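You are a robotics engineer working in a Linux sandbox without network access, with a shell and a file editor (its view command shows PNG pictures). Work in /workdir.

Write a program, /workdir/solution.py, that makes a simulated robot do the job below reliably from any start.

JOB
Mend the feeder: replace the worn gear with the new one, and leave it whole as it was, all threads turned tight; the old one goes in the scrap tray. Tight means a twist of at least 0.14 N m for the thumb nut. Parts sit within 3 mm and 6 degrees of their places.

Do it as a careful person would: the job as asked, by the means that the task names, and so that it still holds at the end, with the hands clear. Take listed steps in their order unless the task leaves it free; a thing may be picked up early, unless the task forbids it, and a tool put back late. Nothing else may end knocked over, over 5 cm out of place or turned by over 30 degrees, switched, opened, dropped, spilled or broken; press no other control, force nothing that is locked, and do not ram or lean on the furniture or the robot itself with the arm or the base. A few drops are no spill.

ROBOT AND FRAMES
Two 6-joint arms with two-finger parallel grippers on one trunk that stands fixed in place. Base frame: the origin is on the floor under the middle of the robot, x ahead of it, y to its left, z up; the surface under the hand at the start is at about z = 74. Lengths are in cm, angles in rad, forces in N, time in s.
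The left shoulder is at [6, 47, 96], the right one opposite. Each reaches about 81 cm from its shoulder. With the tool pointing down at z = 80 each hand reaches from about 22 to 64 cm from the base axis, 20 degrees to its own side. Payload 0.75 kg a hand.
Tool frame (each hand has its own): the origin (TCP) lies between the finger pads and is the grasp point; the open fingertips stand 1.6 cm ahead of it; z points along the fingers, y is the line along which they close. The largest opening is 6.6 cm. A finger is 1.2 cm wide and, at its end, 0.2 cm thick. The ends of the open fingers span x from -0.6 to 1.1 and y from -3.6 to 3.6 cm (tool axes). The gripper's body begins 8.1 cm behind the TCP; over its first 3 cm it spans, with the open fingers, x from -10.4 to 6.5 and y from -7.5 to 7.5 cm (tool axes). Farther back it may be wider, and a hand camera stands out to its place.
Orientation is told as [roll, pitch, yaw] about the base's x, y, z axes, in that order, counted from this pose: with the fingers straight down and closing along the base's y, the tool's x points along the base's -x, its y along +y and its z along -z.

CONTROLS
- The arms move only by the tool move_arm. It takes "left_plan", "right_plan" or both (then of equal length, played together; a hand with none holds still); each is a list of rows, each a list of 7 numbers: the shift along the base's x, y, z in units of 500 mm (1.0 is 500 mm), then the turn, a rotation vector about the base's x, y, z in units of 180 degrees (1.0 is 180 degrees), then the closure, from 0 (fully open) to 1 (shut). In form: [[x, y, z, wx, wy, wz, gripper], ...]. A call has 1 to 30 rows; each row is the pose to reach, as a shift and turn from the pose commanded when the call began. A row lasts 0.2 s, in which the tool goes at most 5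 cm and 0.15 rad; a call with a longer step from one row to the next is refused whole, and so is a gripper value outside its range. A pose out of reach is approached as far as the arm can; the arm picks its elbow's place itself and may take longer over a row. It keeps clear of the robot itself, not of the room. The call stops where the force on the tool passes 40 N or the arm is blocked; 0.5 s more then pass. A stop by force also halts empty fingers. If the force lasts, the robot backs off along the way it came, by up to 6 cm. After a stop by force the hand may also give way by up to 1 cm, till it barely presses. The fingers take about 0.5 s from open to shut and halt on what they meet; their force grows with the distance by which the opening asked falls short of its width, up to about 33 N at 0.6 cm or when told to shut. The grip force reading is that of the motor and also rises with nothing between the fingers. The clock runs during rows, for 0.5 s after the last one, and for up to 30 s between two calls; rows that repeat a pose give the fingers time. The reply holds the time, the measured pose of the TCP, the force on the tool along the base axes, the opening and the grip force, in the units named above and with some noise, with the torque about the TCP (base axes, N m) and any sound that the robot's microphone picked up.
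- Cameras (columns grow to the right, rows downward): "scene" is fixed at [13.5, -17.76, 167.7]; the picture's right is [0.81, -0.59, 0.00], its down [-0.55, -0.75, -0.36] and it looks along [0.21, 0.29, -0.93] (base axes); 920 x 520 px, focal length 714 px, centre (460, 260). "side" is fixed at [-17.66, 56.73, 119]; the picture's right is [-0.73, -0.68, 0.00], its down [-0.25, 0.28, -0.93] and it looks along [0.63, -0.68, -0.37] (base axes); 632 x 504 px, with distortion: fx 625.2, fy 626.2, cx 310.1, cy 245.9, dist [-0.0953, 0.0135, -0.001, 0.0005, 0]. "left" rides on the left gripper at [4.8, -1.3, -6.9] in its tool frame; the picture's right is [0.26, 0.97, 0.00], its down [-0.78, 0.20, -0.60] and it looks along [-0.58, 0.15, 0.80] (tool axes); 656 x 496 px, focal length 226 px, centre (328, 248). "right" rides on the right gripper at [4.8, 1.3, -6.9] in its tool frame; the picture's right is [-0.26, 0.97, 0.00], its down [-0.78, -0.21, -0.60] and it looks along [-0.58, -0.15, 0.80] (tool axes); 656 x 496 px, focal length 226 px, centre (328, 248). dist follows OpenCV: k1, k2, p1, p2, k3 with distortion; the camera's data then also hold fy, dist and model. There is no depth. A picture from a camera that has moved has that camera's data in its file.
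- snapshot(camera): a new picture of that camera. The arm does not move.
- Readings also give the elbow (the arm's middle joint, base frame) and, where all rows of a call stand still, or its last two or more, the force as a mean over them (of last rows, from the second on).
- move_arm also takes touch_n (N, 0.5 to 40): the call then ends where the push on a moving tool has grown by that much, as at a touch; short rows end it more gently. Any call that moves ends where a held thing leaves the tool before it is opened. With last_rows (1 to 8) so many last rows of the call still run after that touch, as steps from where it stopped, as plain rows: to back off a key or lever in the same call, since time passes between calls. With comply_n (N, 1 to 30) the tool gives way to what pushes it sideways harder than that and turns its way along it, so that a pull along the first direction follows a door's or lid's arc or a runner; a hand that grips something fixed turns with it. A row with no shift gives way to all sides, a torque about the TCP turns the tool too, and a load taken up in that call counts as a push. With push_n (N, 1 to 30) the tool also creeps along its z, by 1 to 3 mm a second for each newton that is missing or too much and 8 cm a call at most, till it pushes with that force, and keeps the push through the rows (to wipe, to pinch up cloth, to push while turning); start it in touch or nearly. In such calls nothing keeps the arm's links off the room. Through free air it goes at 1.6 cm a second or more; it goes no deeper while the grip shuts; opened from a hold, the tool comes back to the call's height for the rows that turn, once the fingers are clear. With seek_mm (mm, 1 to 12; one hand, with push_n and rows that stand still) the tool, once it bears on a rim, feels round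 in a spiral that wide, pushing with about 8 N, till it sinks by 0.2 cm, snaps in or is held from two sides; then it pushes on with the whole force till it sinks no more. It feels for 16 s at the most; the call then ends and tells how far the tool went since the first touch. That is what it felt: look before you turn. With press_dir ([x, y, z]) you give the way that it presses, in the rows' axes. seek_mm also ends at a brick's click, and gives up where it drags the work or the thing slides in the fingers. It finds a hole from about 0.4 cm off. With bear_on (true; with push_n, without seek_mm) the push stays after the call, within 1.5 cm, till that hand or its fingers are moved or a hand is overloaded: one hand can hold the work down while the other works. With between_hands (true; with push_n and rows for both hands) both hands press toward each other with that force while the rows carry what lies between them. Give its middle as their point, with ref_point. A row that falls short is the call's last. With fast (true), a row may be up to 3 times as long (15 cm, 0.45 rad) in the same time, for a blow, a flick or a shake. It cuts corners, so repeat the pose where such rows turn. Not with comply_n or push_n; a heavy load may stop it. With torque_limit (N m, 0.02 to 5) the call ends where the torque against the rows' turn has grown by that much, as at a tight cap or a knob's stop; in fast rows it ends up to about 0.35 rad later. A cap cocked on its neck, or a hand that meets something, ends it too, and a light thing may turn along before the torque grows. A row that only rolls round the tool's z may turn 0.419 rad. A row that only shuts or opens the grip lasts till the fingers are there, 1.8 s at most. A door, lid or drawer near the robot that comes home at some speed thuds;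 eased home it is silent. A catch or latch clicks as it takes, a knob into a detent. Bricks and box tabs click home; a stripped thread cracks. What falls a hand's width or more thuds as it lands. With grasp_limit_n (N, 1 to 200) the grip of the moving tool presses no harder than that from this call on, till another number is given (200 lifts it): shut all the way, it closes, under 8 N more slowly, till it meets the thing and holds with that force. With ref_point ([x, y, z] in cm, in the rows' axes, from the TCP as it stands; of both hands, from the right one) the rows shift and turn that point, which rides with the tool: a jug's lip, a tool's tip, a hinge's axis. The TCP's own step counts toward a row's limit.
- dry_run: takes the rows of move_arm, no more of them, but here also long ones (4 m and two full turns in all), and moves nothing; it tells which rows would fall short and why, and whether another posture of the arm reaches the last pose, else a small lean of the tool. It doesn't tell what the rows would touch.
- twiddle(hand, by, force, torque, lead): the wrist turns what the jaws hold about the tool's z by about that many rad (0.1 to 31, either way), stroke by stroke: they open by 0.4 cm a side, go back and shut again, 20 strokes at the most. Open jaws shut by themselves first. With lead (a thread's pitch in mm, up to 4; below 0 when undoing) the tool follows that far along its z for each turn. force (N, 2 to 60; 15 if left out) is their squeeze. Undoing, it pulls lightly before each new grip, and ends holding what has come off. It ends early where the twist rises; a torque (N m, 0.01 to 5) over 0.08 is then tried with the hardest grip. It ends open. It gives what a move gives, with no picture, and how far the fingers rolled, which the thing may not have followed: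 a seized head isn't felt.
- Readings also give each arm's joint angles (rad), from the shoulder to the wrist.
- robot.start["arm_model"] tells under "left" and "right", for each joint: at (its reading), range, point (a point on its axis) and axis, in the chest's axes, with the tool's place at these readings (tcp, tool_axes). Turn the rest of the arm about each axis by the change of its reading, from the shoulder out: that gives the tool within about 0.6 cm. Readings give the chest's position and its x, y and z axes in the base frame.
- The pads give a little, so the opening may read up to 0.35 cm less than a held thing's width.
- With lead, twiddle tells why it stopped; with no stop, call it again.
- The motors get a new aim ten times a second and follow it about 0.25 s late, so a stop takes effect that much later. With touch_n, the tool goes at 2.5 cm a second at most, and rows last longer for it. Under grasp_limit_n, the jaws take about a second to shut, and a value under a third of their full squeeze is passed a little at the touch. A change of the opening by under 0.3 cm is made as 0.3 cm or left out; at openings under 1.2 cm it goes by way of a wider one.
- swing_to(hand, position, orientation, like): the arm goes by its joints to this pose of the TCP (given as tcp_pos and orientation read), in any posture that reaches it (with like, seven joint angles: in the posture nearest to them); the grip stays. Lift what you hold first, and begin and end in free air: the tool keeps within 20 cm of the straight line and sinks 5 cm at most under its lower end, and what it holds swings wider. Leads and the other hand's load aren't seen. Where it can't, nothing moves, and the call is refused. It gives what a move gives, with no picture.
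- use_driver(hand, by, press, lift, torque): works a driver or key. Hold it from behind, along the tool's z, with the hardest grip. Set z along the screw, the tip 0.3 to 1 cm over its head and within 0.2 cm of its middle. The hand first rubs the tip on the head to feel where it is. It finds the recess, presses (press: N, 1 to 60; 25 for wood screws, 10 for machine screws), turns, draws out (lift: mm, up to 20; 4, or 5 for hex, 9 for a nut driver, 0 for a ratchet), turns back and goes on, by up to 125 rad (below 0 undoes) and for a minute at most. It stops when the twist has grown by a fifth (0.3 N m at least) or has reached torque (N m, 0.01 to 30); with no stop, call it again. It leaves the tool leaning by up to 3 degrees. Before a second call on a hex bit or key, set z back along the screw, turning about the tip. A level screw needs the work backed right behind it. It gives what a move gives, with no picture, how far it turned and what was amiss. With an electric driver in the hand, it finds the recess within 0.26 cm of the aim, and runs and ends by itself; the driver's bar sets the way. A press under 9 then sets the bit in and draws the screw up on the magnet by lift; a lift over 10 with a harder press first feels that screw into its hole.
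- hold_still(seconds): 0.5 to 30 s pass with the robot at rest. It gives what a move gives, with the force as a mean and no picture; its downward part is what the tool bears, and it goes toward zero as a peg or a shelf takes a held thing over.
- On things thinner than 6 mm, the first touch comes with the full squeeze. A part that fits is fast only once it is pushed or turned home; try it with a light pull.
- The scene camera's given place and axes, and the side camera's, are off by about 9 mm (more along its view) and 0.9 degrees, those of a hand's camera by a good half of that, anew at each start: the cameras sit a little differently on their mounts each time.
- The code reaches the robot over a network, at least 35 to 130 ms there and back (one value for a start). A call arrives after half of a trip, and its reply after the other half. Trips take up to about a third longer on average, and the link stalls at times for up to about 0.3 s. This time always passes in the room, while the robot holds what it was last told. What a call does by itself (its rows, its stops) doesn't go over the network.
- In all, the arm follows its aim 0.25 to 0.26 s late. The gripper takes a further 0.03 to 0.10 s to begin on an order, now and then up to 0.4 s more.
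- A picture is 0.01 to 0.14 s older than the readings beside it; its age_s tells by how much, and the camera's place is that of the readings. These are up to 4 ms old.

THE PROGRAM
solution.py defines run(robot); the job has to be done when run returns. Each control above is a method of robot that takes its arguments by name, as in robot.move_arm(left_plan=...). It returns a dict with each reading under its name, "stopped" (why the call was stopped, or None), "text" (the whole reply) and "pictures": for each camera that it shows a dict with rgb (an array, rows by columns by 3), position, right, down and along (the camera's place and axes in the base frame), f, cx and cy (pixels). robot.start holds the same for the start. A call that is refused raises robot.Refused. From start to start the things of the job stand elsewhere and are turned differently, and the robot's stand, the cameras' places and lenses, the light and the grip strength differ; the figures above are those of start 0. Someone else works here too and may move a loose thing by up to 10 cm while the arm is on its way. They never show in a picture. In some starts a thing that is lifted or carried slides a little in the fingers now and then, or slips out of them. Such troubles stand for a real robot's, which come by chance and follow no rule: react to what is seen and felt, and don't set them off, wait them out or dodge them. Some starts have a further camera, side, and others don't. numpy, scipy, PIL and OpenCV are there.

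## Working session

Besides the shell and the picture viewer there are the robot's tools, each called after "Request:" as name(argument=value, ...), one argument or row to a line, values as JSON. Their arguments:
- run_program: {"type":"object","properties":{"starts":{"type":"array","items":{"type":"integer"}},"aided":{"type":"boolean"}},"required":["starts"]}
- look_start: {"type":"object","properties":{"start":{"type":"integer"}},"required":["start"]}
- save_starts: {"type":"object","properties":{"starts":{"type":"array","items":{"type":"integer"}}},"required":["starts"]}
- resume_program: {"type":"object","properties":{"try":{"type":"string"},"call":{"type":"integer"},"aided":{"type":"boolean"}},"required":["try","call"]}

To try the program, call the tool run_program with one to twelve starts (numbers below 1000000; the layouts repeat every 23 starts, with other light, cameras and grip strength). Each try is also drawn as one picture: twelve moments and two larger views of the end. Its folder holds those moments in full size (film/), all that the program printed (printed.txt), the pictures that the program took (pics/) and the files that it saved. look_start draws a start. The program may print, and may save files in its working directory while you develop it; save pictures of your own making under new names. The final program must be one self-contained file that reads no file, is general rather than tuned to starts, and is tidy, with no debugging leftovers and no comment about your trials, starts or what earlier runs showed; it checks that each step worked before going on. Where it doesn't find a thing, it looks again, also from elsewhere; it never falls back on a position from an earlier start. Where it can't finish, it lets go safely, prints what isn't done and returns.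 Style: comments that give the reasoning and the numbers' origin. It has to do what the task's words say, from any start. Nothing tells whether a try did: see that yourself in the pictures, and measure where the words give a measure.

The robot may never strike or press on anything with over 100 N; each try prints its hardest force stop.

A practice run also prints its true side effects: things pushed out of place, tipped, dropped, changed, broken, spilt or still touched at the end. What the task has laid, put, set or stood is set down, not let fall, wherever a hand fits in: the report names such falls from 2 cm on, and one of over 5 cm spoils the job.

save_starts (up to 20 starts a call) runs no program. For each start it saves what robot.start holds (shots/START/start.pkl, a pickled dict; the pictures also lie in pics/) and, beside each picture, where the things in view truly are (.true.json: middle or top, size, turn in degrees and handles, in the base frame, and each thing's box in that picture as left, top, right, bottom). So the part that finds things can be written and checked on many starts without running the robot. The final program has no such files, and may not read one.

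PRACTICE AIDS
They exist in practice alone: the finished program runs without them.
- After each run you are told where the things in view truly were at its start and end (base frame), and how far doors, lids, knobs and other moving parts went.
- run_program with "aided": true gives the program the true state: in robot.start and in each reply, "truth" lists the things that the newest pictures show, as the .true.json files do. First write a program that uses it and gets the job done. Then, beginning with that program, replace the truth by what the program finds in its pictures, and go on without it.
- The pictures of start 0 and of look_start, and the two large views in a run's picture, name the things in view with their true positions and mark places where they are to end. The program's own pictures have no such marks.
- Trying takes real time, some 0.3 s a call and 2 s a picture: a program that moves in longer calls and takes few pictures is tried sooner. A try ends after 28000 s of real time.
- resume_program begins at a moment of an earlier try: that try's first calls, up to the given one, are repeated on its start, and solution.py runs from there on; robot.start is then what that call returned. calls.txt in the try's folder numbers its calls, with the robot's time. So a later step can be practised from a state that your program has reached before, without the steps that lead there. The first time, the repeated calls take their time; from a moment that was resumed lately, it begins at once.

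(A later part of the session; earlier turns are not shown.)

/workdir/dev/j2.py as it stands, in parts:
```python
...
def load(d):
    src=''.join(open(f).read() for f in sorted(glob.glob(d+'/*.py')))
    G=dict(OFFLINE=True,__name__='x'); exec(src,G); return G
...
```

Request:
run_program(
  starts=[2059,2060,2061,2062,2063,2064,2065,2066,2067,2068,2069,2070],
)

```text
start 2059: the program ran to its end; ended at 680 s after 637 calls; force stops 0; side effects: none; picture: runs/053_start2059/film.png
truly, at the start (base frame, cm): new gear middle [50.1, 26.4, 75.4], turned -118.0 degrees; feeder cover middle [46.0, 10.0, 81.6], turned -90.0 degrees; thumb nut middle [46.0, 6.7, 82.7], turned -90.0 degrees; feed wheel middle [46.0, 10.0, 83.2], turned -90.0 degrees; worn gear middle [46.0, 10.0, 80.0], turned -90.0 degrees; scrap tray top [33.3, 13.0, 74.4], turned 141.0 degrees; scrap tray middle [33.3, 13.0, 75.1], turned 141.0 degrees; blue fuse middle [42.5, 40.2, 75.8], turned -90.0 degrees; spares dish middle [50.1, 26.4, 74.6], turned -118.0 degrees; terminal block middle [48.0, 40.2, 75.8], turned -90.0 degrees; red fuse middle [42.5, 45.8, 75.8], turned -90.0 degrees; module stand middle [48.0, 43.0, 74.7], turned -90.0 degrees; terminal block middle [48.0, 45.8, 75.8], turned -90.0 degrees; memory card middle [53.5, 43.0, 76.2], turned -90.0 degrees; feeder leaflet middle [70.1, 8.0, 87.3], turned -88.0 degrees
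truly, at the end (base frame, cm): new gear middle [46.0, 10.0, 80.0], turned -117.0 degrees; feeder cover middle [46.0, 10.0, 81.6], turned -90.0 degrees; thumb nut middle [46.0, 6.7, 82.7], turned -178.0 degrees; feed wheel middle [46.0, 10.0, 83.2], turned -89.0 degrees; worn gear middle [33.2, 12.9, 75.4], turned -90.0 degrees; scrap tray top [33.3, 13.0, 74.4], turned 141.0 degrees; red fuse middle [42.5, 45.8, 75.8], turned -90.0 degrees; blue fuse middle [42.5, 40.2, 75.8], turned -90.0 degrees; fan bridge middle [32.0, 64.0, 74.7], turned -87.0 degrees; terminal block middle [48.0, 45.8, 75.8], turned -90.0 degrees; terminal block middle [48.0, 40.2, 75.8], turned -90.0 degrees; module stand middle [48.0, 43.0, 74.7], turned -90.0 degrees; memory card middle [53.5, 43.0, 76.2], turned -90.0 degrees; printer controller middle [48.5, 64.0, 76.5], turned -90.0 degrees; spares dish middle [50.0, 26.4, 74.6], turned -118.0 degrees; scrap tray middle [33.3, 13.0, 75.1], turned 141.0 degrees

start 2060: the program ran to its end; ended at 769 s after 706 calls; force stops 0; side effects: none; picture: runs/053_start2060/film.png
truly, at the start (base frame, cm): new gear middle [28.9, 1.9, 75.4], turned -96.0 degrees; feeder cover middle [41.0, -5.0, 81.6], turned -90.0 degrees; thumb nut middle [41.0, -8.3, 82.7], turned -90.0 degrees; feed wheel middle [41.0, -5.0, 83.2], turned -90.0 degrees; worn gear middle [41.0, -5.0, 80.0], turned -90.0 degrees; scrap tray top [41.9, 7.6, 74.4], turned -66.0 degrees; blue fuse middle [37.5, 25.2, 75.8], turned -90.0 degrees; terminal block middle [43.0, 25.2, 75.8], turned -90.0 degrees; scrap tray middle [41.9, 7.6, 75.1], turned -66.0 degrees; red fuse middle [37.5, 30.8, 75.8], turned -90.0 degrees; spares dish middle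 [28.9, 1.9, 74.6], turned -96.0 degrees; terminal block middle [43.0, 30.8, 75.8], turned -90.0 degrees; module stand middle [43.0, 28.0, 74.7], turned -90.0 degrees; memory card middle [48.5, 28.0, 76.2], turned -90.0 degrees
truly, at the end (base frame, cm): new gear middle [41.0, -5.0, 80.0], turned -97.0 degrees; feeder cover middle [41.0, -4.9, 81.6], turned -90.0 degrees; thumb nut middle [41.0, -8.3, 82.7], turned 94.0 degrees; feed wheel middle [41.0, -5.0, 83.2], turned -91.0 degrees; worn gear middle [41.9, 7.7, 75.4], turned -91.0 degrees; scrap tray top [41.9, 7.6, 74.4], turned -66.0 degrees; fan bridge middle [27.0, 49.0, 74.7], turned -87.0 degrees; red fuse middle [37.5, 30.8, 75.8], turned -90.0 degrees; printer controller middle [43.5, 49.0, 76.5], turned -90.0 degrees; terminal block middle [43.0, 30.8, 75.8], turned -90.0 degrees; blue fuse middle [37.5, 25.2, 75.8], turned -90.0 degrees; stepper driver middle [38.5, 66.6, 75.7], turned -86.0 degrees; module stand middle [43.0, 28.0, 74.7], turned -90.0 degrees; terminal block middle [43.0, 25.2, 75.8], turned -90.0 degrees; stepper driver middle [43.9, 66.6, 75.7], turned -98.0 degrees; memory card middle [48.5, 28.0, 76.2], turned -90.0 degrees

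start 2061: the program ran to its end; ended at 679 s after 605 calls; force stops 0; side effects: none; picture: runs/053_start2061/film.png
truly, at the start (base frame, cm): new gear middle [27.8, 19.8, 75.4], turned -103.0 degrees; feeder cover middle [36.0, 10.0, 81.6], turned -90.0 degrees; thumb nut middle [36.0, 6.7, 82.7], turned -90.0 degrees; feed wheel middle [36.0, 10.0, 83.2], turned -90.0 degrees; worn gear middle [36.0, 10.0, 80.0], turned -90.0 degrees; scrap tray top [37.1, -6.3, 74.4], turned -55.0 degrees; terminal block middle [38.0, 40.2, 75.8], turned -90.0 degrees; blue fuse middle [32.5, 40.2, 75.8], turned -90.0 degrees; spares dish middle [27.8, 19.8, 74.6], turned -103.0 degrees; memory card middle [43.5, 43.0, 76.2], turned -90.0 degrees; feeder leaflet middle [59.0, 15.4, 87.3], turned -87.0 degrees; module stand middle [38.0, 43.0, 74.7], turned -90.0 degrees; terminal block middle [38.0, 45.8, 75.8], turned -90.0 degrees; red fuse middle [32.5, 45.8, 75.8], turned -90.0 degrees; scrap tray middle [37.1, -6.3, 75.1], turned -55.0 degrees; printer controller middle [38.5, 64.0, 76.5], turned -90.0 degrees
truly, at the end (base frame, cm): new gear middle [36.0, 10.0, 80.0], turned -104.0 degrees; feeder cover middle [35.9, 10.0, 81.6], turned -90.0 degrees; thumb nut middle [36.0, 6.7, 82.7], turned 169.0 degrees; feed wheel middle [36.0, 10.0, 83.2], turned -91.0 degrees; worn gear middle [36.4, -5.3, 75.4], turned -59.0 degrees; scrap tray top [37.1, -6.3, 74.4], turned -55.0 degrees; red fuse middle [32.5, 45.8, 75.8], turned -90.0 degrees; blue fuse middle [32.5, 40.2, 75.8], turned -90.0 degrees; terminal block middle [38.0, 45.8, 75.8], turned -90.0 degrees; terminal block middle [38.0, 40.2, 75.8], turned -90.0 degrees; module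 stand middle [38.0, 43.0, 74.7], turned -90.0 degrees; memory card middle [43.5, 43.0, 76.2], turned -90.0 degrees; fan bridge middle [22.0, 64.0, 74.7], turned -87.0 degrees; spares dish middle [27.8, 19.8, 74.6], turned -103.0 degrees; printer controller middle [38.5, 64.0, 76.5], turned -90.0 degrees

start 2062: the program ran to its end; ended at 654 s after 631 calls; force stops 0; side effects: none; picture: runs/053_start2062/film.png
truly, at the start (base frame, cm): new gear middle [28.1, 27.2, 75.4], turned -78.0 degrees; feeder cover middle [41.0, 15.0, 81.6], turned -90.0 degrees; thumb nut middle [41.0, 11.7, 82.7], turned -90.0 degrees; feed wheel middle [41.0, 15.0, 83.2], turned -90.0 degrees; worn gear middle [41.0, 15.0, 80.0], turned -90.0 degrees; scrap tray top [36.5, -1.5, 74.4], turned -64.0 degrees; scrap tray middle [36.5, -1.5, 75.1], turned -64.0 degrees; blue fuse middle [37.5, 45.2, 75.8], turned -90.0 degrees; terminal block middle [43.0, 45.2, 75.8], turned -90.0 degrees; spares dish middle [28.1, 27.2, 74.6], turned -78.0 degrees; red fuse middle [37.5, 50.8, 75.8], turned -90.0 degrees; terminal block middle [43.0, 50.8, 75.8], turned -90.0 degrees; memory card middle [48.5, 48.0, 76.2], turned -90.0 degrees; module stand middle [43.0, 48.0, 74.7], turned -90.0 degrees; feeder leaflet middle [63.6, 17.1, 87.3], turned -82.0 degrees
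truly, at the end (base frame, cm): new gear middle [41.0, 15.0, 80.0], turned -77.0 degrees; feeder cover middle [41.0, 15.0, 81.6], turned -90.0 degrees; thumb nut middle [41.0, 11.7, 82.7], turned 179.0 degrees; feed wheel middle [41.0, 15.0, 83.2], turned -90.0 degrees; worn gear middle [36.6, -1.8, 75.4], turned -89.0 degrees; scrap tray top [36.5, -1.5, 74.4], turned -64.0 degrees; blue fuse middle [37.5, 45.2, 75.8], turned -90.0 degrees; terminal block middle [43.0, 45.2, 75.8], turned -90.0 degrees; terminal block middle [43.0, 50.8, 75.8], turned -90.0 degrees; module stand middle [43.0, 48.0, 74.7], turned -90.0 degrees; spares dish middle [28.2, 27.2, 74.6], turned -78.0 degrees; memory card middle [48.5, 48.0, 76.2], turned -90.0 degrees; fan bridge middle [27.0, 69.0, 74.7], turned -87.0 degrees; printer controller middle [43.5, 69.0, 76.5], turned -90.0 degrees

start 2063: the program ran to its end; ended at 811 s after 738 calls; force stops 0; side effects: none; picture: runs/053_start2063/film.png
truly, at the start (base frame, cm): new gear middle [41.0, 13.2, 75.4], turned -97.0 degrees; feeder cover middle [46.0, -5.0, 81.6], turned -90.0 degrees; thumb nut middle [46.0, -8.3, 82.7], turned -90.0 degrees; feed wheel middle [46.0, -5.0, 83.2], turned -90.0 degrees; worn gear middle [46.0, -5.0, 80.0], turned -90.0 degrees; scrap tray top [36.5, -4.7, 74.4], turned -72.0 degrees; scrap tray middle [36.5, -4.7, 75.1], turned -72.0 degrees; spares dish middle [41.0, 13.2, 74.6], turned -97.0 degrees; blue fuse middle [42.5, 25.2, 75.8], turned -90.0 degrees; terminal block middle [48.0, 25.2, 75.8], turned -90.0 degrees; red fuse middle [42.5, 30.8, 75.8], turned -90.0 degrees; feeder leaflet middle [67.7, -7.6, 87.3], turned -76.0 degrees; module stand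 middle [48.0, 28.0, 74.7], turned -90.0 degrees; terminal block middle [48.0, 30.8, 75.8], turned -90.0 degrees; memory card middle [53.5, 28.0, 76.2], turned -90.0 degrees
truly, at the end (base frame, cm): new gear middle [46.0, -5.0, 80.0], turned -94.0 degrees; feeder cover middle [46.0, -5.0, 81.6], turned -90.0 degrees; thumb nut middle [46.0, -8.3, 82.7], turned 93.0 degrees; feed wheel middle [46.0, -5.0, 83.2], turned -91.0 degrees; worn gear middle [36.3, -4.6, 75.4], turned -150.0 degrees; scrap tray top [36.5, -4.7, 74.4], turned -72.0 degrees; fan bridge middle [32.0, 49.0, 74.7], turned -87.0 degrees; red fuse middle [42.5, 30.8, 75.8], turned -90.0 degrees; blue fuse middle [42.5, 25.2, 75.8], turned -90.0 degrees; terminal block middle [48.0, 30.8, 75.8], turned -90.0 degrees; printer controller middle [48.5, 49.0, 76.5], turned -90.0 degrees; module stand middle [48.0, 28.0, 74.7], turned -90.0 degrees; stepper driver middle [43.5, 66.6, 75.7], turned -86.0 degrees; terminal block middle [48.0, 25.2, 75.8], turned -90.0 degrees; memory card middle [53.5, 28.0, 76.2], turned -90.0 degrees; stepper driver middle [48.9, 66.6, 75.7], turned -98.0 degrees
Trying again: the new gear slipped out of the fingers.
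Trying again: the thumb nut is not where it was.

start 2064: the program ran to its end; ended at 670 s after 625 calls; force stops 0; side effects: none; picture: runs/053_start2064/film.png
truly, at the start (base frame, cm): new gear middle [32.7, 19.2, 75.4], turned -60.0 degrees; feeder cover middle [41.0, 10.0, 81.6], turned -90.0 degrees; thumb nut middle [41.0, 6.7, 82.7], turned -90.0 degrees; feed wheel middle [41.0, 10.0, 83.2], turned -90.0 degrees; worn gear middle [41.0, 10.0, 80.0], turned -90.0 degrees; scrap tray top [45.5, -1.1, 74.4], turned -65.0 degrees; scrap tray middle [45.5, -1.1, 75.1], turned -65.0 degrees; spares dish middle [32.7, 19.2, 74.6], turned -60.0 degrees; blue fuse middle [37.5, 40.2, 75.8], turned -90.0 degrees; terminal block middle [43.0, 40.2, 75.8], turned -90.0 degrees; red fuse middle [37.5, 45.8, 75.8], turned -90.0 degrees; memory card middle [48.5, 43.0, 76.2], turned -90.0 degrees; module stand middle [43.0, 43.0, 74.7], turned -90.0 degrees; terminal block middle [43.0, 45.8, 75.8], turned -90.0 degrees; feeder leaflet middle [66.4, 12.4, 87.3], turned -90.0 degrees
truly, at the end (base frame, cm): new gear middle [41.0, 10.0, 80.0], turned -61.0 degrees; feeder cover middle [41.1, 10.0, 81.6], turned -90.0 degrees; thumb nut middle [41.0, 6.7, 82.7], turned -174.0 degrees; feed wheel middle [41.0, 10.0, 83.2], turned -90.0 degrees; worn gear middle [44.7, -0.1, 75.4], turned 150.0 degrees; scrap tray top [45.5, -1.1, 74.4], turned -65.0 degrees; red fuse middle [37.5, 45.8, 75.8], turned -90.0 degrees; blue fuse middle [37.5, 40.2, 75.8], turned -90.0 degrees; terminal block middle [43.0, 45.8, 75.8], turned -90.0 degrees; terminal block middle [43.0, 40.2, 75.8], turned -90.0 degrees; module stand middle [43.0,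 43.0, 74.7], turned -90.0 degrees; memory card middle [48.5, 43.0, 76.2], turned -90.0 degrees; fan bridge middle [27.0, 64.0, 74.7], turned -87.0 degrees; spares dish middle [32.7, 19.2, 74.6], turned -60.0 degrees; printer controller middle [43.5, 64.0, 76.5], turned -90.0 degrees

start 2065: the program ran to its end; ended at 713 s after 695 calls; force stops 0; side effects: none; picture: runs/053_start2065/film.png
truly, at the start (base frame, cm): new gear middle [44.9, 24.4, 75.4], turned -72.0 degrees; feeder cover middle [46.0, 10.0, 81.6], turned -90.0 degrees; thumb nut middle [46.0, 6.7, 82.7], turned -90.0 degrees; feed wheel middle [46.0, 10.0, 83.2], turned -90.0 degrees; worn gear middle [46.0, 10.0, 80.0], turned -90.0 degrees; scrap tray top [49.6, -5.3, 74.4], turned -122.0 degrees; spares dish middle [44.9, 24.4, 74.6], turned -72.0 degrees; blue fuse middle [42.5, 40.2, 75.8], turned -90.0 degrees; terminal block middle [48.0, 40.2, 75.8], turned -90.0 degrees; scrap tray middle [49.6, -5.3, 75.1], turned -122.0 degrees; red fuse middle [42.5, 45.8, 75.8], turned -90.0 degrees; module stand middle [48.0, 43.0, 74.7], turned -90.0 degrees; terminal block middle [48.0, 45.8, 75.8], turned -90.0 degrees; memory card middle [53.5, 43.0, 76.2], turned -90.0 degrees; feeder leaflet middle [70.7, 17.4, 87.3], turned -87.0 degrees
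truly, at the end (base frame, cm): new gear middle [46.0, 10.0, 80.0], turned -71.0 degrees; feeder cover middle [46.1, 10.0, 81.6], turned -90.0 degrees; thumb nut middle [46.0, 6.7, 82.7], turned -149.0 degrees; feed wheel middle [46.0, 10.0, 83.2], turned -89.0 degrees; worn gear middle [48.7, -6.1, 75.4], turned -98.0 degrees; scrap tray top [49.7, -5.2, 74.4], turned -122.0 degrees; red fuse middle [42.5, 45.8, 75.8], turned -90.0 degrees; blue fuse middle [42.5, 40.2, 75.8], turned -90.0 degrees; terminal block middle [48.0, 45.8, 75.8], turned -90.0 degrees; terminal block middle [48.0, 40.2, 75.8], turned -90.0 degrees; module stand middle [48.0, 43.0, 74.7], turned -90.0 degrees; fan bridge middle [32.0, 64.0, 74.7], turned -87.0 degrees; memory card middle [53.5, 43.0, 76.2], turned -90.0 degrees; spares dish middle [44.9, 24.4, 74.6], turned -72.0 degrees; printer controller middle [48.5, 64.0, 76.5], turned -90.0 degrees

start 2066: the program ran to its end; ended at 700 s after 640 calls; force stops 0; side effects: none; picture: runs/053_start2066/film.png
truly, at the start (base frame, cm): new gear middle [35.1, 22.7, 75.4], turned -53.0 degrees; feeder cover middle [46.0, 10.0, 81.6], turned -90.0 degrees; thumb nut middle [46.0, 6.7, 82.7], turned -90.0 degrees; feed wheel middle [46.0, 10.0, 83.2], turned -90.0 degrees; worn gear middle [46.0, 10.0, 80.0], turned -90.0 degrees; scrap tray top [33.5, 7.7, 74.4], turned 58.0 degrees; blue fuse middle [42.5, 40.2, 75.8], turned -90.0 degrees; terminal block middle [48.0, 40.2, 75.8], turned -90.0 degrees; red fuse middle [42.5, 45.8, 75.8], turned -90.0 degrees; scrap tray middle [33.5, 7.7, 75.1], turned 58.0 degrees; spares dish middle [35.1, 22.7, 74.6], turned -53.0 degrees; terminal block middle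 [48.0, 45.8, 75.8], turned -90.0 degrees; memory card middle [53.5, 43.0, 76.2], turned -90.0 degrees; module stand middle [48.0, 43.0, 74.7], turned -90.0 degrees; feeder leaflet middle [64.0, 9.2, 87.3], turned -92.0 degrees; printer controller middle [48.5, 64.0, 76.5], turned -90.0 degrees
truly, at the end (base frame, cm): new gear middle [46.0, 10.0, 80.0], turned -53.0 degrees; feeder cover middle [46.1, 10.0, 81.6], turned -90.0 degrees; thumb nut middle [46.0, 6.7, 82.7], turned 166.0 degrees; feed wheel middle [46.0, 10.0, 83.2], turned -91.0 degrees; worn gear middle [33.5, 7.6, 75.4], turned -89.0 degrees; scrap tray top [33.6, 7.7, 74.4], turned 58.0 degrees; red fuse middle [42.5, 45.8, 75.8], turned -90.0 degrees; blue fuse middle [42.5, 40.2, 75.8], turned -90.0 degrees; terminal block middle [48.0, 45.8, 75.8], turned -90.0 degrees; terminal block middle [48.0, 40.2, 75.8], turned -90.0 degrees; module stand middle [48.0, 43.0, 74.7], turned -90.0 degrees; spares dish middle [35.1, 22.7, 74.6], turned -53.0 degrees; memory card middle [53.5, 43.0, 76.2], turned -90.0 degrees
Trying again: the feed wheel is not where it was.

start 2067: the program ran to its end; ended at 777 s after 704 calls; force stops 0; side effects: none; picture: runs/053_start2067/film.png
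truly, at the start (base frame, cm): new gear middle [35.3, 14.2, 75.4], turned -120.0 degrees; feeder cover middle [46.0, 10.0, 81.6], turned -90.0 degrees; thumb nut middle [46.0, 6.7, 82.7], turned -90.0 degrees; feed wheel middle [46.0, 10.0, 83.2], turned -90.0 degrees; worn gear middle [46.0, 10.0, 80.0], turned -90.0 degrees; scrap tray top [51.8, -1.9, 74.4], turned -93.0 degrees; spares dish middle [35.3, 14.2, 74.6], turned -120.0 degrees; blue fuse middle [42.5, 40.2, 75.8], turned -90.0 degrees; scrap tray middle [51.8, -1.9, 75.1], turned -93.0 degrees; terminal block middle [48.0, 40.2, 75.8], turned -90.0 degrees; red fuse middle [42.5, 45.8, 75.8], turned -90.0 degrees; module stand middle [48.0, 43.0, 74.7], turned -90.0 degrees; terminal block middle [48.0, 45.8, 75.8], turned -90.0 degrees; memory card middle [53.5, 43.0, 76.2], turned -90.0 degrees; feeder leaflet middle [68.6, 2.8, 87.3], turned -91.0 degrees
truly, at the end (base frame, cm): new gear middle [46.0, 10.0, 80.0], turned -120.0 degrees; feeder cover middle [46.0, 10.0, 81.6], turned -90.0 degrees; thumb nut middle [46.0, 6.7, 82.7], turned -176.0 degrees; feed wheel middle [46.0, 10.0, 83.2], turned -88.0 degrees; worn gear middle [51.1, -2.5, 75.4], turned -103.0 degrees; scrap tray top [51.8, -1.9, 74.4], turned -93.0 degrees; red fuse middle [42.5, 45.8, 75.8], turned -90.0 degrees; blue fuse middle [42.5, 40.2, 75.8], turned -90.0 degrees; terminal block middle [48.0, 45.8, 75.8], turned -90.0 degrees; terminal block middle [48.0, 40.2, 75.8], turned -90.0 degrees; fan bridge middle [32.0, 64.0, 74.7], turned -87.0 degrees; module stand middle [48.0, 43.0, 74.7], turned -90.0 degrees; memory card middle [53.5, 43.0, 76.2], turned -90.0 degrees; printer controller middle [48.5, 64.0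, 76.5], turned -90.0 degrees; spares dish middle [35.3, 14.2, 74.6], turned -120.0 degrees

start 2068: the program ran to its end; ended at 703 s after 648 calls; force stops 0; side effects: none; picture: runs/053_start2068/film.png
truly, at the start (base frame, cm): new gear middle [45.1, 16.6, 75.4], turned -121.0 degrees; feeder cover middle [46.0, 5.0, 81.6], turned -90.0 degrees; thumb nut middle [46.0, 1.7, 82.7], turned -90.0 degrees; feed wheel middle [46.0, 5.0, 83.2], turned -90.0 degrees; worn gear middle [46.0, 5.0, 80.0], turned -90.0 degrees; scrap tray top [32.7, -4.5, 74.4], turned -102.0 degrees; scrap tray middle [32.7, -4.5, 75.1], turned -102.0 degrees; spares dish middle [45.1, 16.6, 74.6], turned -121.0 degrees; blue fuse middle [42.5, 35.2, 75.8], turned -90.0 degrees; terminal block middle [48.0, 35.2, 75.8], turned -90.0 degrees; red fuse middle [42.5, 40.8, 75.8], turned -90.0 degrees; module stand middle [48.0, 38.0, 74.7], turned -90.0 degrees; memory card middle [53.5, 38.0, 76.2], turned -90.0 degrees; terminal block middle [48.0, 40.8, 75.8], turned -90.0 degrees; feeder leaflet middle [67.9, -0.1, 87.3], turned -95.0 degrees
truly, at the end (base frame, cm): new gear middle [46.0, 5.0, 80.0], turned -121.0 degrees; feeder cover middle [45.9, 5.0, 81.6], turned -90.0 degrees; thumb nut middle [46.0, 1.7, 82.7], turned -147.0 degrees; feed wheel middle [46.0, 5.0, 83.2], turned -89.0 degrees; worn gear middle [32.6, -4.6, 75.4], turned -90.0 degrees; scrap tray top [32.7, -4.5, 74.4], turned -102.0 degrees; red fuse middle [42.5, 40.8, 75.8], turned -90.0 degrees; fan bridge middle [32.0, 59.0, 74.7], turned -87.0 degrees; blue fuse middle [42.5, 35.2, 75.8], turned -90.0 degrees; terminal block middle [48.0, 40.8, 75.8], turned -90.0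 degrees; terminal block middle [48.0, 35.2, 75.8], turned -90.0 degrees; module stand middle [48.0, 38.0, 74.7], turned -90.0 degrees; memory card middle [53.5, 38.0, 76.2], turned -90.0 degrees; printer controller middle [48.5, 59.0, 76.5], turned -90.0 degrees; spares dish middle [45.0, 16.5, 74.6], turned -121.0 degrees
Trying again: the thumb nut slipped out of the fingers.

start 2069: the program ran to its end; ended at 758 s after 679 calls; force stops 0; side effects: none; picture: runs/053_start2069/film.png
truly, at the start (base frame, cm): new gear middle [33.4, 16.1, 75.4], turned -73.0 degrees; feeder cover middle [46.0, 10.0, 81.6], turned -90.0 degrees; thumb nut middle [46.0, 6.7, 82.7], turned -90.0 degrees; feed wheel middle [46.0, 10.0, 83.2], turned -90.0 degrees; worn gear middle [46.0, 10.0, 80.0], turned -90.0 degrees; scrap tray top [50.2, -1.9, 74.4], turned 55.0 degrees; spares dish middle [33.4, 16.1, 74.6], turned -73.0 degrees; scrap tray middle [50.2, -1.9, 75.1], turned 55.0 degrees; blue fuse middle [42.5, 40.2, 75.8], turned -90.0 degrees; terminal block middle [48.0, 40.2, 75.8], turned -90.0 degrees; red fuse middle [42.5, 45.8, 75.8], turned -90.0 degrees; module stand middle [48.0, 43.0, 74.7], turned -90.0 degrees; terminal block middle [48.0, 45.8, 75.8], turned -90.0 degrees; memory card middle [53.5, 43.0, 76.2], turned -90.0 degrees; feeder leaflet middle [71.4, 14.5, 87.3], turned -89.0 degrees
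truly, at the end (base frame, cm): new gear middle [46.0, 10.0, 80.0], turned -74.0 degrees; feeder cover middle [46.1, 10.0, 81.6], turned -90.0 degrees; thumb nut middle [46.0, 6.7, 82.7], turned -25.0 degrees; feed wheel middle [46.0, 10.0, 83.2], turned -89.0 degrees; worn gear middle [49.6, -1.0, 75.4], turned 168.0 degrees; scrap tray top [50.2, -1.9, 74.4], turned 55.0 degrees; red fuse middle [42.5, 45.8, 75.8], turned -90.0 degrees; blue fuse middle [42.5, 40.2, 75.8], turned -90.0 degrees; terminal block middle [48.0, 45.8, 75.8], turned -90.0 degrees; terminal block middle [48.0, 40.2, 75.8], turned -90.0 degrees; fan bridge middle [32.0, 64.0, 74.7], turned -87.0 degrees; module stand middle [48.0, 43.0, 74.7], turned -90.0 degrees; memory card middle [53.5, 43.0, 76.2], turned -90.0 degrees; spares dish middle [33.4, 16.1, 74.6], turned -73.0 degrees; printer controller middle [48.5, 64.0, 76.5], turned -90.0 degrees
Trying again: the thumb nut slipped out of the fingers.
Trying again: the cover slipped out of the fingers.
Trying again: the thumb nut is not where it was.

start 2070: the program ran to its end; ended at 679 s after 557 calls; force stops 0; side effects: none; picture: runs/053_start2070/film.png
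truly, at the start (base frame, cm): new gear middle [28.9, 13.4, 75.4], turned -53.0 degrees; feeder cover middle [41.0, 5.0, 81.6], turned -90.0 degrees; thumb nut middle [41.0, 1.7, 82.7], turned -90.0 degrees; feed wheel middle [41.0, 5.0, 83.2], turned -90.0 degrees; worn gear middle [41.0, 5.0, 80.0], turned -90.0 degrees; scrap tray top [41.4, -10.9, 74.4], turned -109.0 degrees; scrap tray middle [41.4, -10.9, 75.1], turned -109.0 degrees; spares dish middle [28.9, 13.4, 74.6], turned -53.0 degrees; blue fuse middle [37.5, 35.2, 75.8], turned -90.0 degrees; terminal block middle [43.0, 35.2, 75.8], turned -90.0 degrees; feeder leaflet middle [62.1, 1.6, 87.3], turned -91.0 degrees; red fuse middle [37.5, 40.8, 75.8], turned -90.0 degrees; module stand middle [43.0, 38.0, 74.7], turned -90.0 degrees; terminal block middle [43.0, 40.8, 75.8], turned -90.0 degrees; memory card middle [48.5, 38.0, 76.2], turned -90.0 degrees
truly, at the end (base frame, cm): new gear middle [25.0, 11.3, 75.4], turned -62.0 degrees; feeder cover middle [36.7, 24.9, 74.4], turned -90.0 degrees; thumb nut middle [40.8, 18.0, 74.7], turned -172.0 degrees; feed wheel middle [30.0, 1.9, 74.8], turned -89.0 degrees; worn gear middle [41.5, -10.7, 75.4], turned -89.0 degrees; scrap tray top [41.5, -10.8, 74.4], turned -109.0 degrees; red fuse middle [37.5, 40.8, 75.8], turned -90.0 degrees; blue fuse middle [37.5, 35.2, 75.8], turned -90.0 degrees; fan bridge middle [27.0, 59.0, 74.7], turned -87.0 degrees; terminal block middle [43.0, 40.8, 75.8], turned -90.0 degrees; terminal block middle [43.0, 35.2, 75.8], turned -90.0 degrees; module stand middle [43.0, 38.0, 74.7], turned -90.0 degrees; memory card middle [48.5, 38.0, 76.2], turned -90.0 degrees; printer controller middle [43.5, 59.0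, 76.5], turned -90.0 degrees; spares dish middle [28.5, 12.6, 74.6], turned -28.0 degrees; scrap tray middle [41.5, -10.8, 75.1], turned -109.0 degrees
Trying again: the new gear slipped out of the fingers.
Trying again: the fingers have no proper hold of the new gear.
Trying again: the fingers came down on something at the new gear.
Trying again: the fingers came down on something at the new gear.
Trying again: the fingers came down on something at the new gear.
Trying again: the fingers came down on something at the new gear.
Trying again: the new gear is not to be seen.
Trying again: the fingers came down on something at the new gear.
Trying again: the fingers came down on something at the new gear.
Not finished: all tries to put on the new gear have failed.
Not done: put on the new gear; put on the cover; put on the thumb nut; fasten the thumb nut; put on the feed wheel; fasten the feed wheel
```

```bash
cd /workdir && cp solution.py dev/final_053.py && cp -r src src_053 && ls runs/053_start2070/pics | grep png | tr '\n' ' '; cat runs/053_start2070/printed.txt; cat dev/pm.py
```

```text
000_left.png 000_right.png 000_scene.png 000_side.png 003_scene.png 007_left.png 010_left.png 012_left.png 017_left.png 022_left.png 039_left.png 056_left.png 061_left.png 069_left.png 161_left.png 177_left.png 181_left.png 187_left.png 205_left.png 219_left.png 224_left.png 229_left.png 255_left.png 271_left.png 277_right.png 279_right.png 281_right.png 286_right.png 293_right.png 306_right.png 323_right.png 330_left.png 337_left.png 356_scene.png 361_left.png 368_left.png 376_left.png 392_scene.png 397_left.png 403_left.png 410_left.png 423_scene.png 428_left.png 433_left.png 441_left.png 454_scene.png 459_left.png 464_left.png 471_left.png 483_scene.png 488_left.png 493_left.png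 500_left.png 513_scene.png 516_left.png 518_left.png 521_left.png 529_scene.png 534_left.png 540_left.png 547_left.png 562_scene.png 568_left.png 573_left.png 579_left.png 594_scene.png 599_left.png Trying again: the new gear slipped out of the fingers.
Trying again: the fingers have no proper hold of the new gear.
Trying again: the fingers came down on something at the new gear.
Trying again: the fingers came down on something at the new gear.
Trying again: the fingers came down on something at the new gear.
Trying again: the fingers came down on something at the new gear.
Trying again: the new gear is not to be seen.
Trying again: the fingers came down on something at the new gear.
Trying again: the fingers came down on something at the new gear.
Not finished: all tries to put on the new gear have failed.
Not done: put on the new gear; put on the cover; put on the thumb nut; fasten the thumb nut; put on the feed wheel; fasten the feed wheel
"""pm.py out cols scale crop files: montage of plain pictures"""
import sys, os, cv2, numpy as np
out,cols,scale,crop=sys.argv[1],int(sys.argv[2]),float(sys.argv[3]),sys.argv[4]
ims=[]
for fn in sys.argv[5:]:
    im=cv2.imread(fn)
    if crop!='-' : x0,y0,x1,y1=map(int,crop.split(',')); im=im[y0:y1,x0:x1]
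    im=cv2.resize(im,None,fx=scale,fy=scale,interpolation=cv2.INTER_CUBIC if scale>=1 else cv2.INTER_AREA)
    cv2.putText(im,os.path.basename(fn)[:-4],(4,14),0,0.5,(0,255,255),1); ims.append(im)
h,w=max(i.shape[0] for i in ims),max(i.shape[1] for i in ims)
ims=[np.pad(i,((0,h-i.shape[0]),(0,w-i.shape[1]),(0,0))) for i in ims]
while len(ims)%cols: ims.append(ims[0]*0)
cv2.imwrite(out,np.vstack([np.hstack(ims[i:i+cols]) for i in range(0,len(ims),cols)]))
```

View /workdir/runs/053_start2070/film.png

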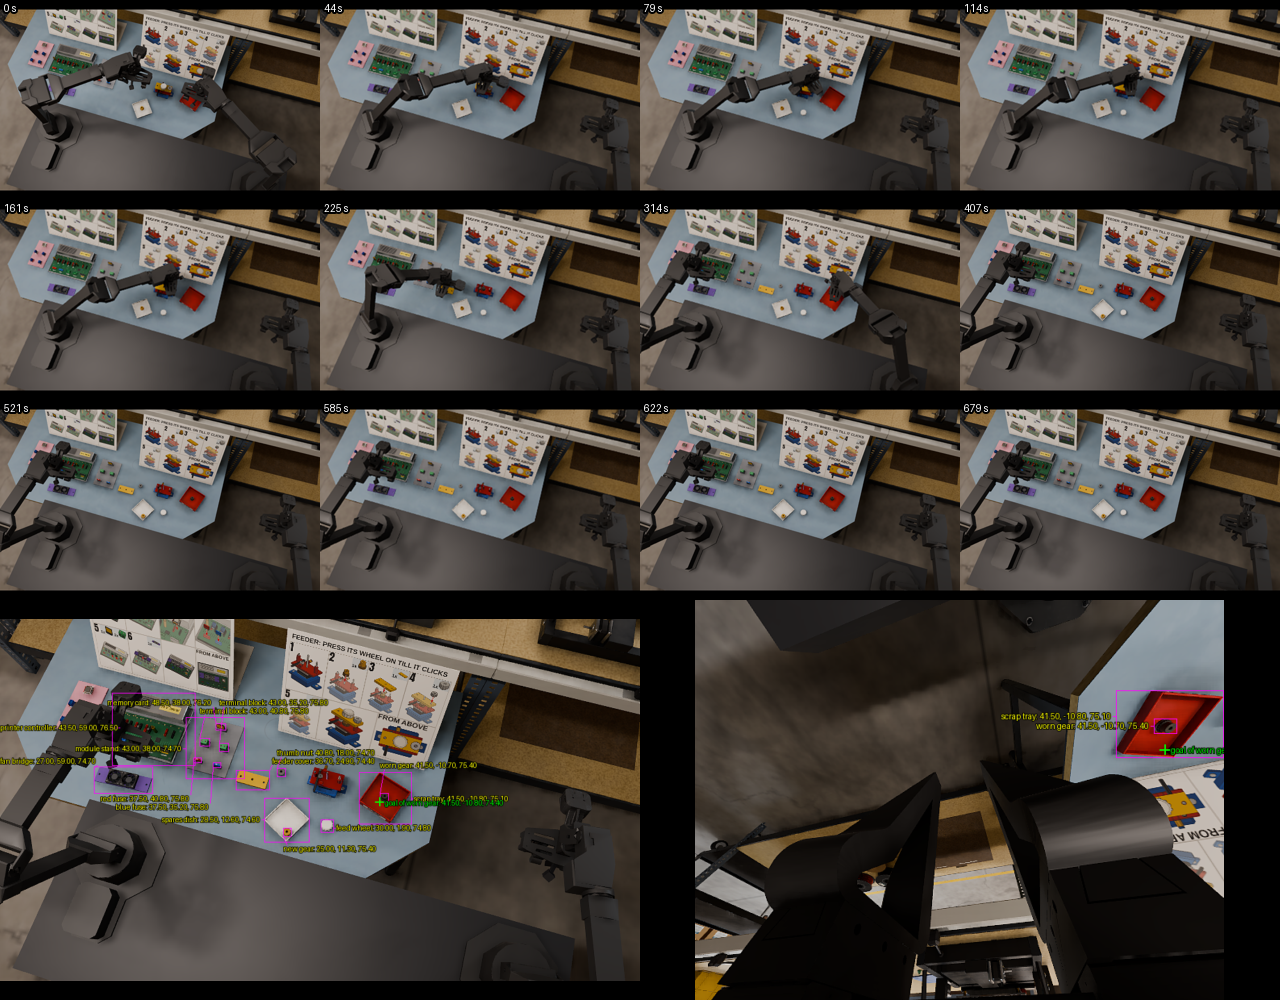

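```bash
cd /workdir && P=runs/053_start2070/pics; python3 dev/pm.py v/f2070.png 4 0.8 100,60,560,420 $P/{330,337,361,368,376,397,403,410,428,433,441,459,464,471,488,493}_left.png
```

```text
(no output)
```

View /workdir/v/f2070.png

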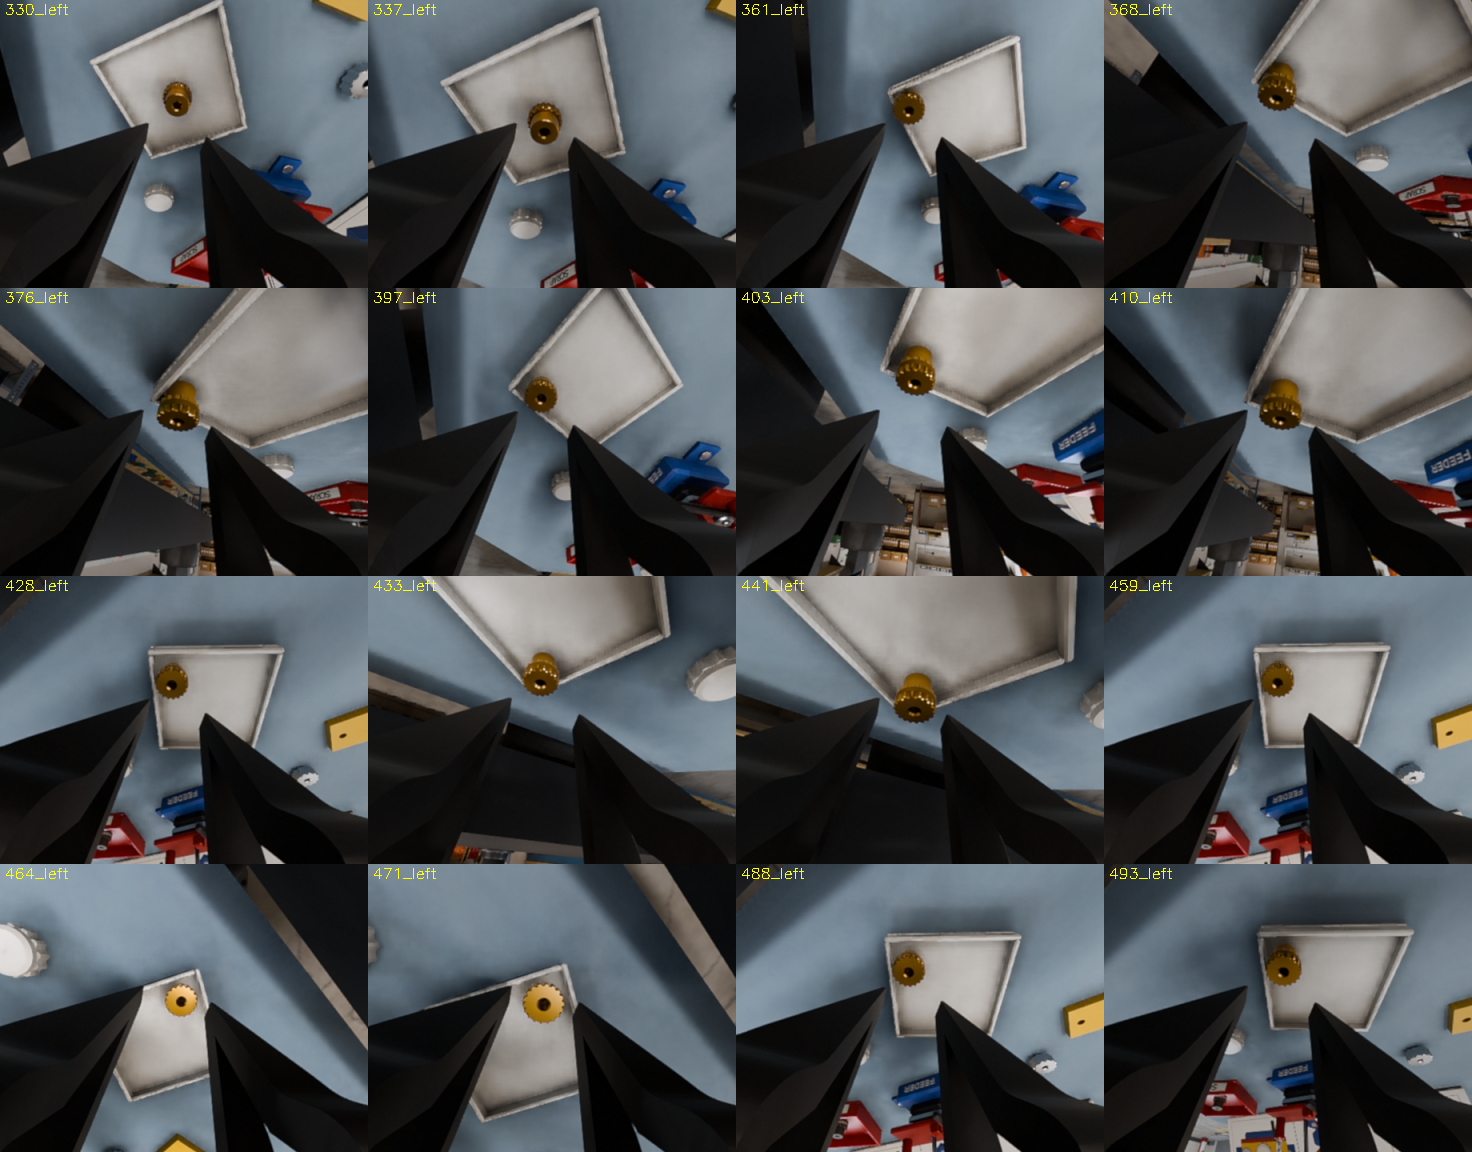

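```bash
cd /workdir && python3 - <<'E'
import json,glob
for s in (0,5,13):
    t=json.load(open(glob.glob(f'shots/{s}/pics/*scene.true.json')[0]))
    t=t if isinstance(t,list) else t.get('things',t)
    for x in t:
        if 'dish' in x['name'] or 'tray' in x['name']: print(s,x)
E
ls dev/x_*; for f in dev/x_drop*.py; do echo "## $f"; cat $f; done
```

```text
0 {'name': 'scrap tray', 'top': [41.4, -10.9, 74.4], 'size': [9.2, 9.2], 'yaw': -109.0}
0 {'name': 'scrap tray', 'centre': [41.4, -10.9, 75.1], 'size': [10.0, 10.0, 2.2], 'yaw': -109.0, 'tilt': 0, 'foot_top_z': [74.0, 76.2], 'box': [561, 329, 595, 407]}
0 {'name': 'spares dish', 'centre': [28.9, 13.4, 74.6], 'size': [8.5, 8.5, 1.2], 'yaw': -53.0, 'tilt': 0, 'foot_top_z': [74.0, 75.2], 'box': [384, 234, 462, 309]}
5 {'name': 'scrap tray', 'top': [31.5, 1.2, 74.4], 'size': [9.2, 9.2], 'yaw': -85.0}
5 {'name': 'scrap tray', 'centre': [31.5, 1.2, 75.1], 'size': [10.0, 10.0, 2.2], 'yaw': -85.0, 'tilt': 0, 'foot_top_z': [74.0, 76.2], 'box': [474, 317, 580, 423]}
5 {'name': 'spares dish', 'centre': [28.0, 16.0, 74.6], 'size': [8.5, 8.5, 1.2], 'yaw': -65.0, 'tilt': 0, 'foot_top_z': [74.0, 75.2], 'box': [390, 278, 469, 354]}
13 {'name': 'scrap tray', 'top': [41.9, 7.6, 74.4], 'size': [9.2, 9.2], 'yaw': -66.0}
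13 {'name': 'scrap tray', 'centre': [41.9, 7.6, 75.1], 'size': [10.0, 10.0, 2.2], 'yaw': -66.0, 'tilt': 0, 'foot_top_z': [74.0, 76.2], 'box': [379, 182, 462, 261]}
13 {'name': 'spares dish', 'centre': [28.9, 1.9, 74.6], 'size': [8.5, 8.5, 1.2], 'yaw': -96.0, 'tilt': 0, 'foot_top_z': [74.0, 75.2], 'box': [356, 272, 444, 357]}
dev/x_blind.py
dev/x_drop.py
dev/x_fault.py
dev/x_lapse.py
dev/x_lean.py
dev/x_mid.py
dev/x_str.py
dev/x_tip.py
## dev/x_drop.py


# dev: drop what is carried, now and then
_play, _drops, _rng = Hand.play, [], []
def _play_and_drop(self, rows, **options):
    if not _rng:
        _rng.append(np.random.default_rng(int(abs(self.robot.start['left_tcp_pos'][0] * 1e3 + self.robot.start['right_tcp_pos'][1] * 1e5))))
    rng = _rng[0]
    if self.held and len(rows) > 7 and not options and self.held not in _drops and rng.random() < 0.55 and length(rows[-1][:3]) > 0.1:
        k = int(rng.integers(3, len(rows) - 2))
        self.closure = max(0.0, 0.99 - (self.width + 1.2) / OPENING)
        rows = rows[:k] + [row[:6] + [self.closure] for row in rows[k:k + 3]]
        name, self.held = self.held, None
        _drops.append(name)
        _play(self, rows)
        self.relax()
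        LOG('DROP', name, self.pose.p - _J['job'].feeder.p)
        raise Mishap(f'the {title(name)} was dropped')
    return _play(self, rows, **options)
Hand.play = _play_and_drop
```

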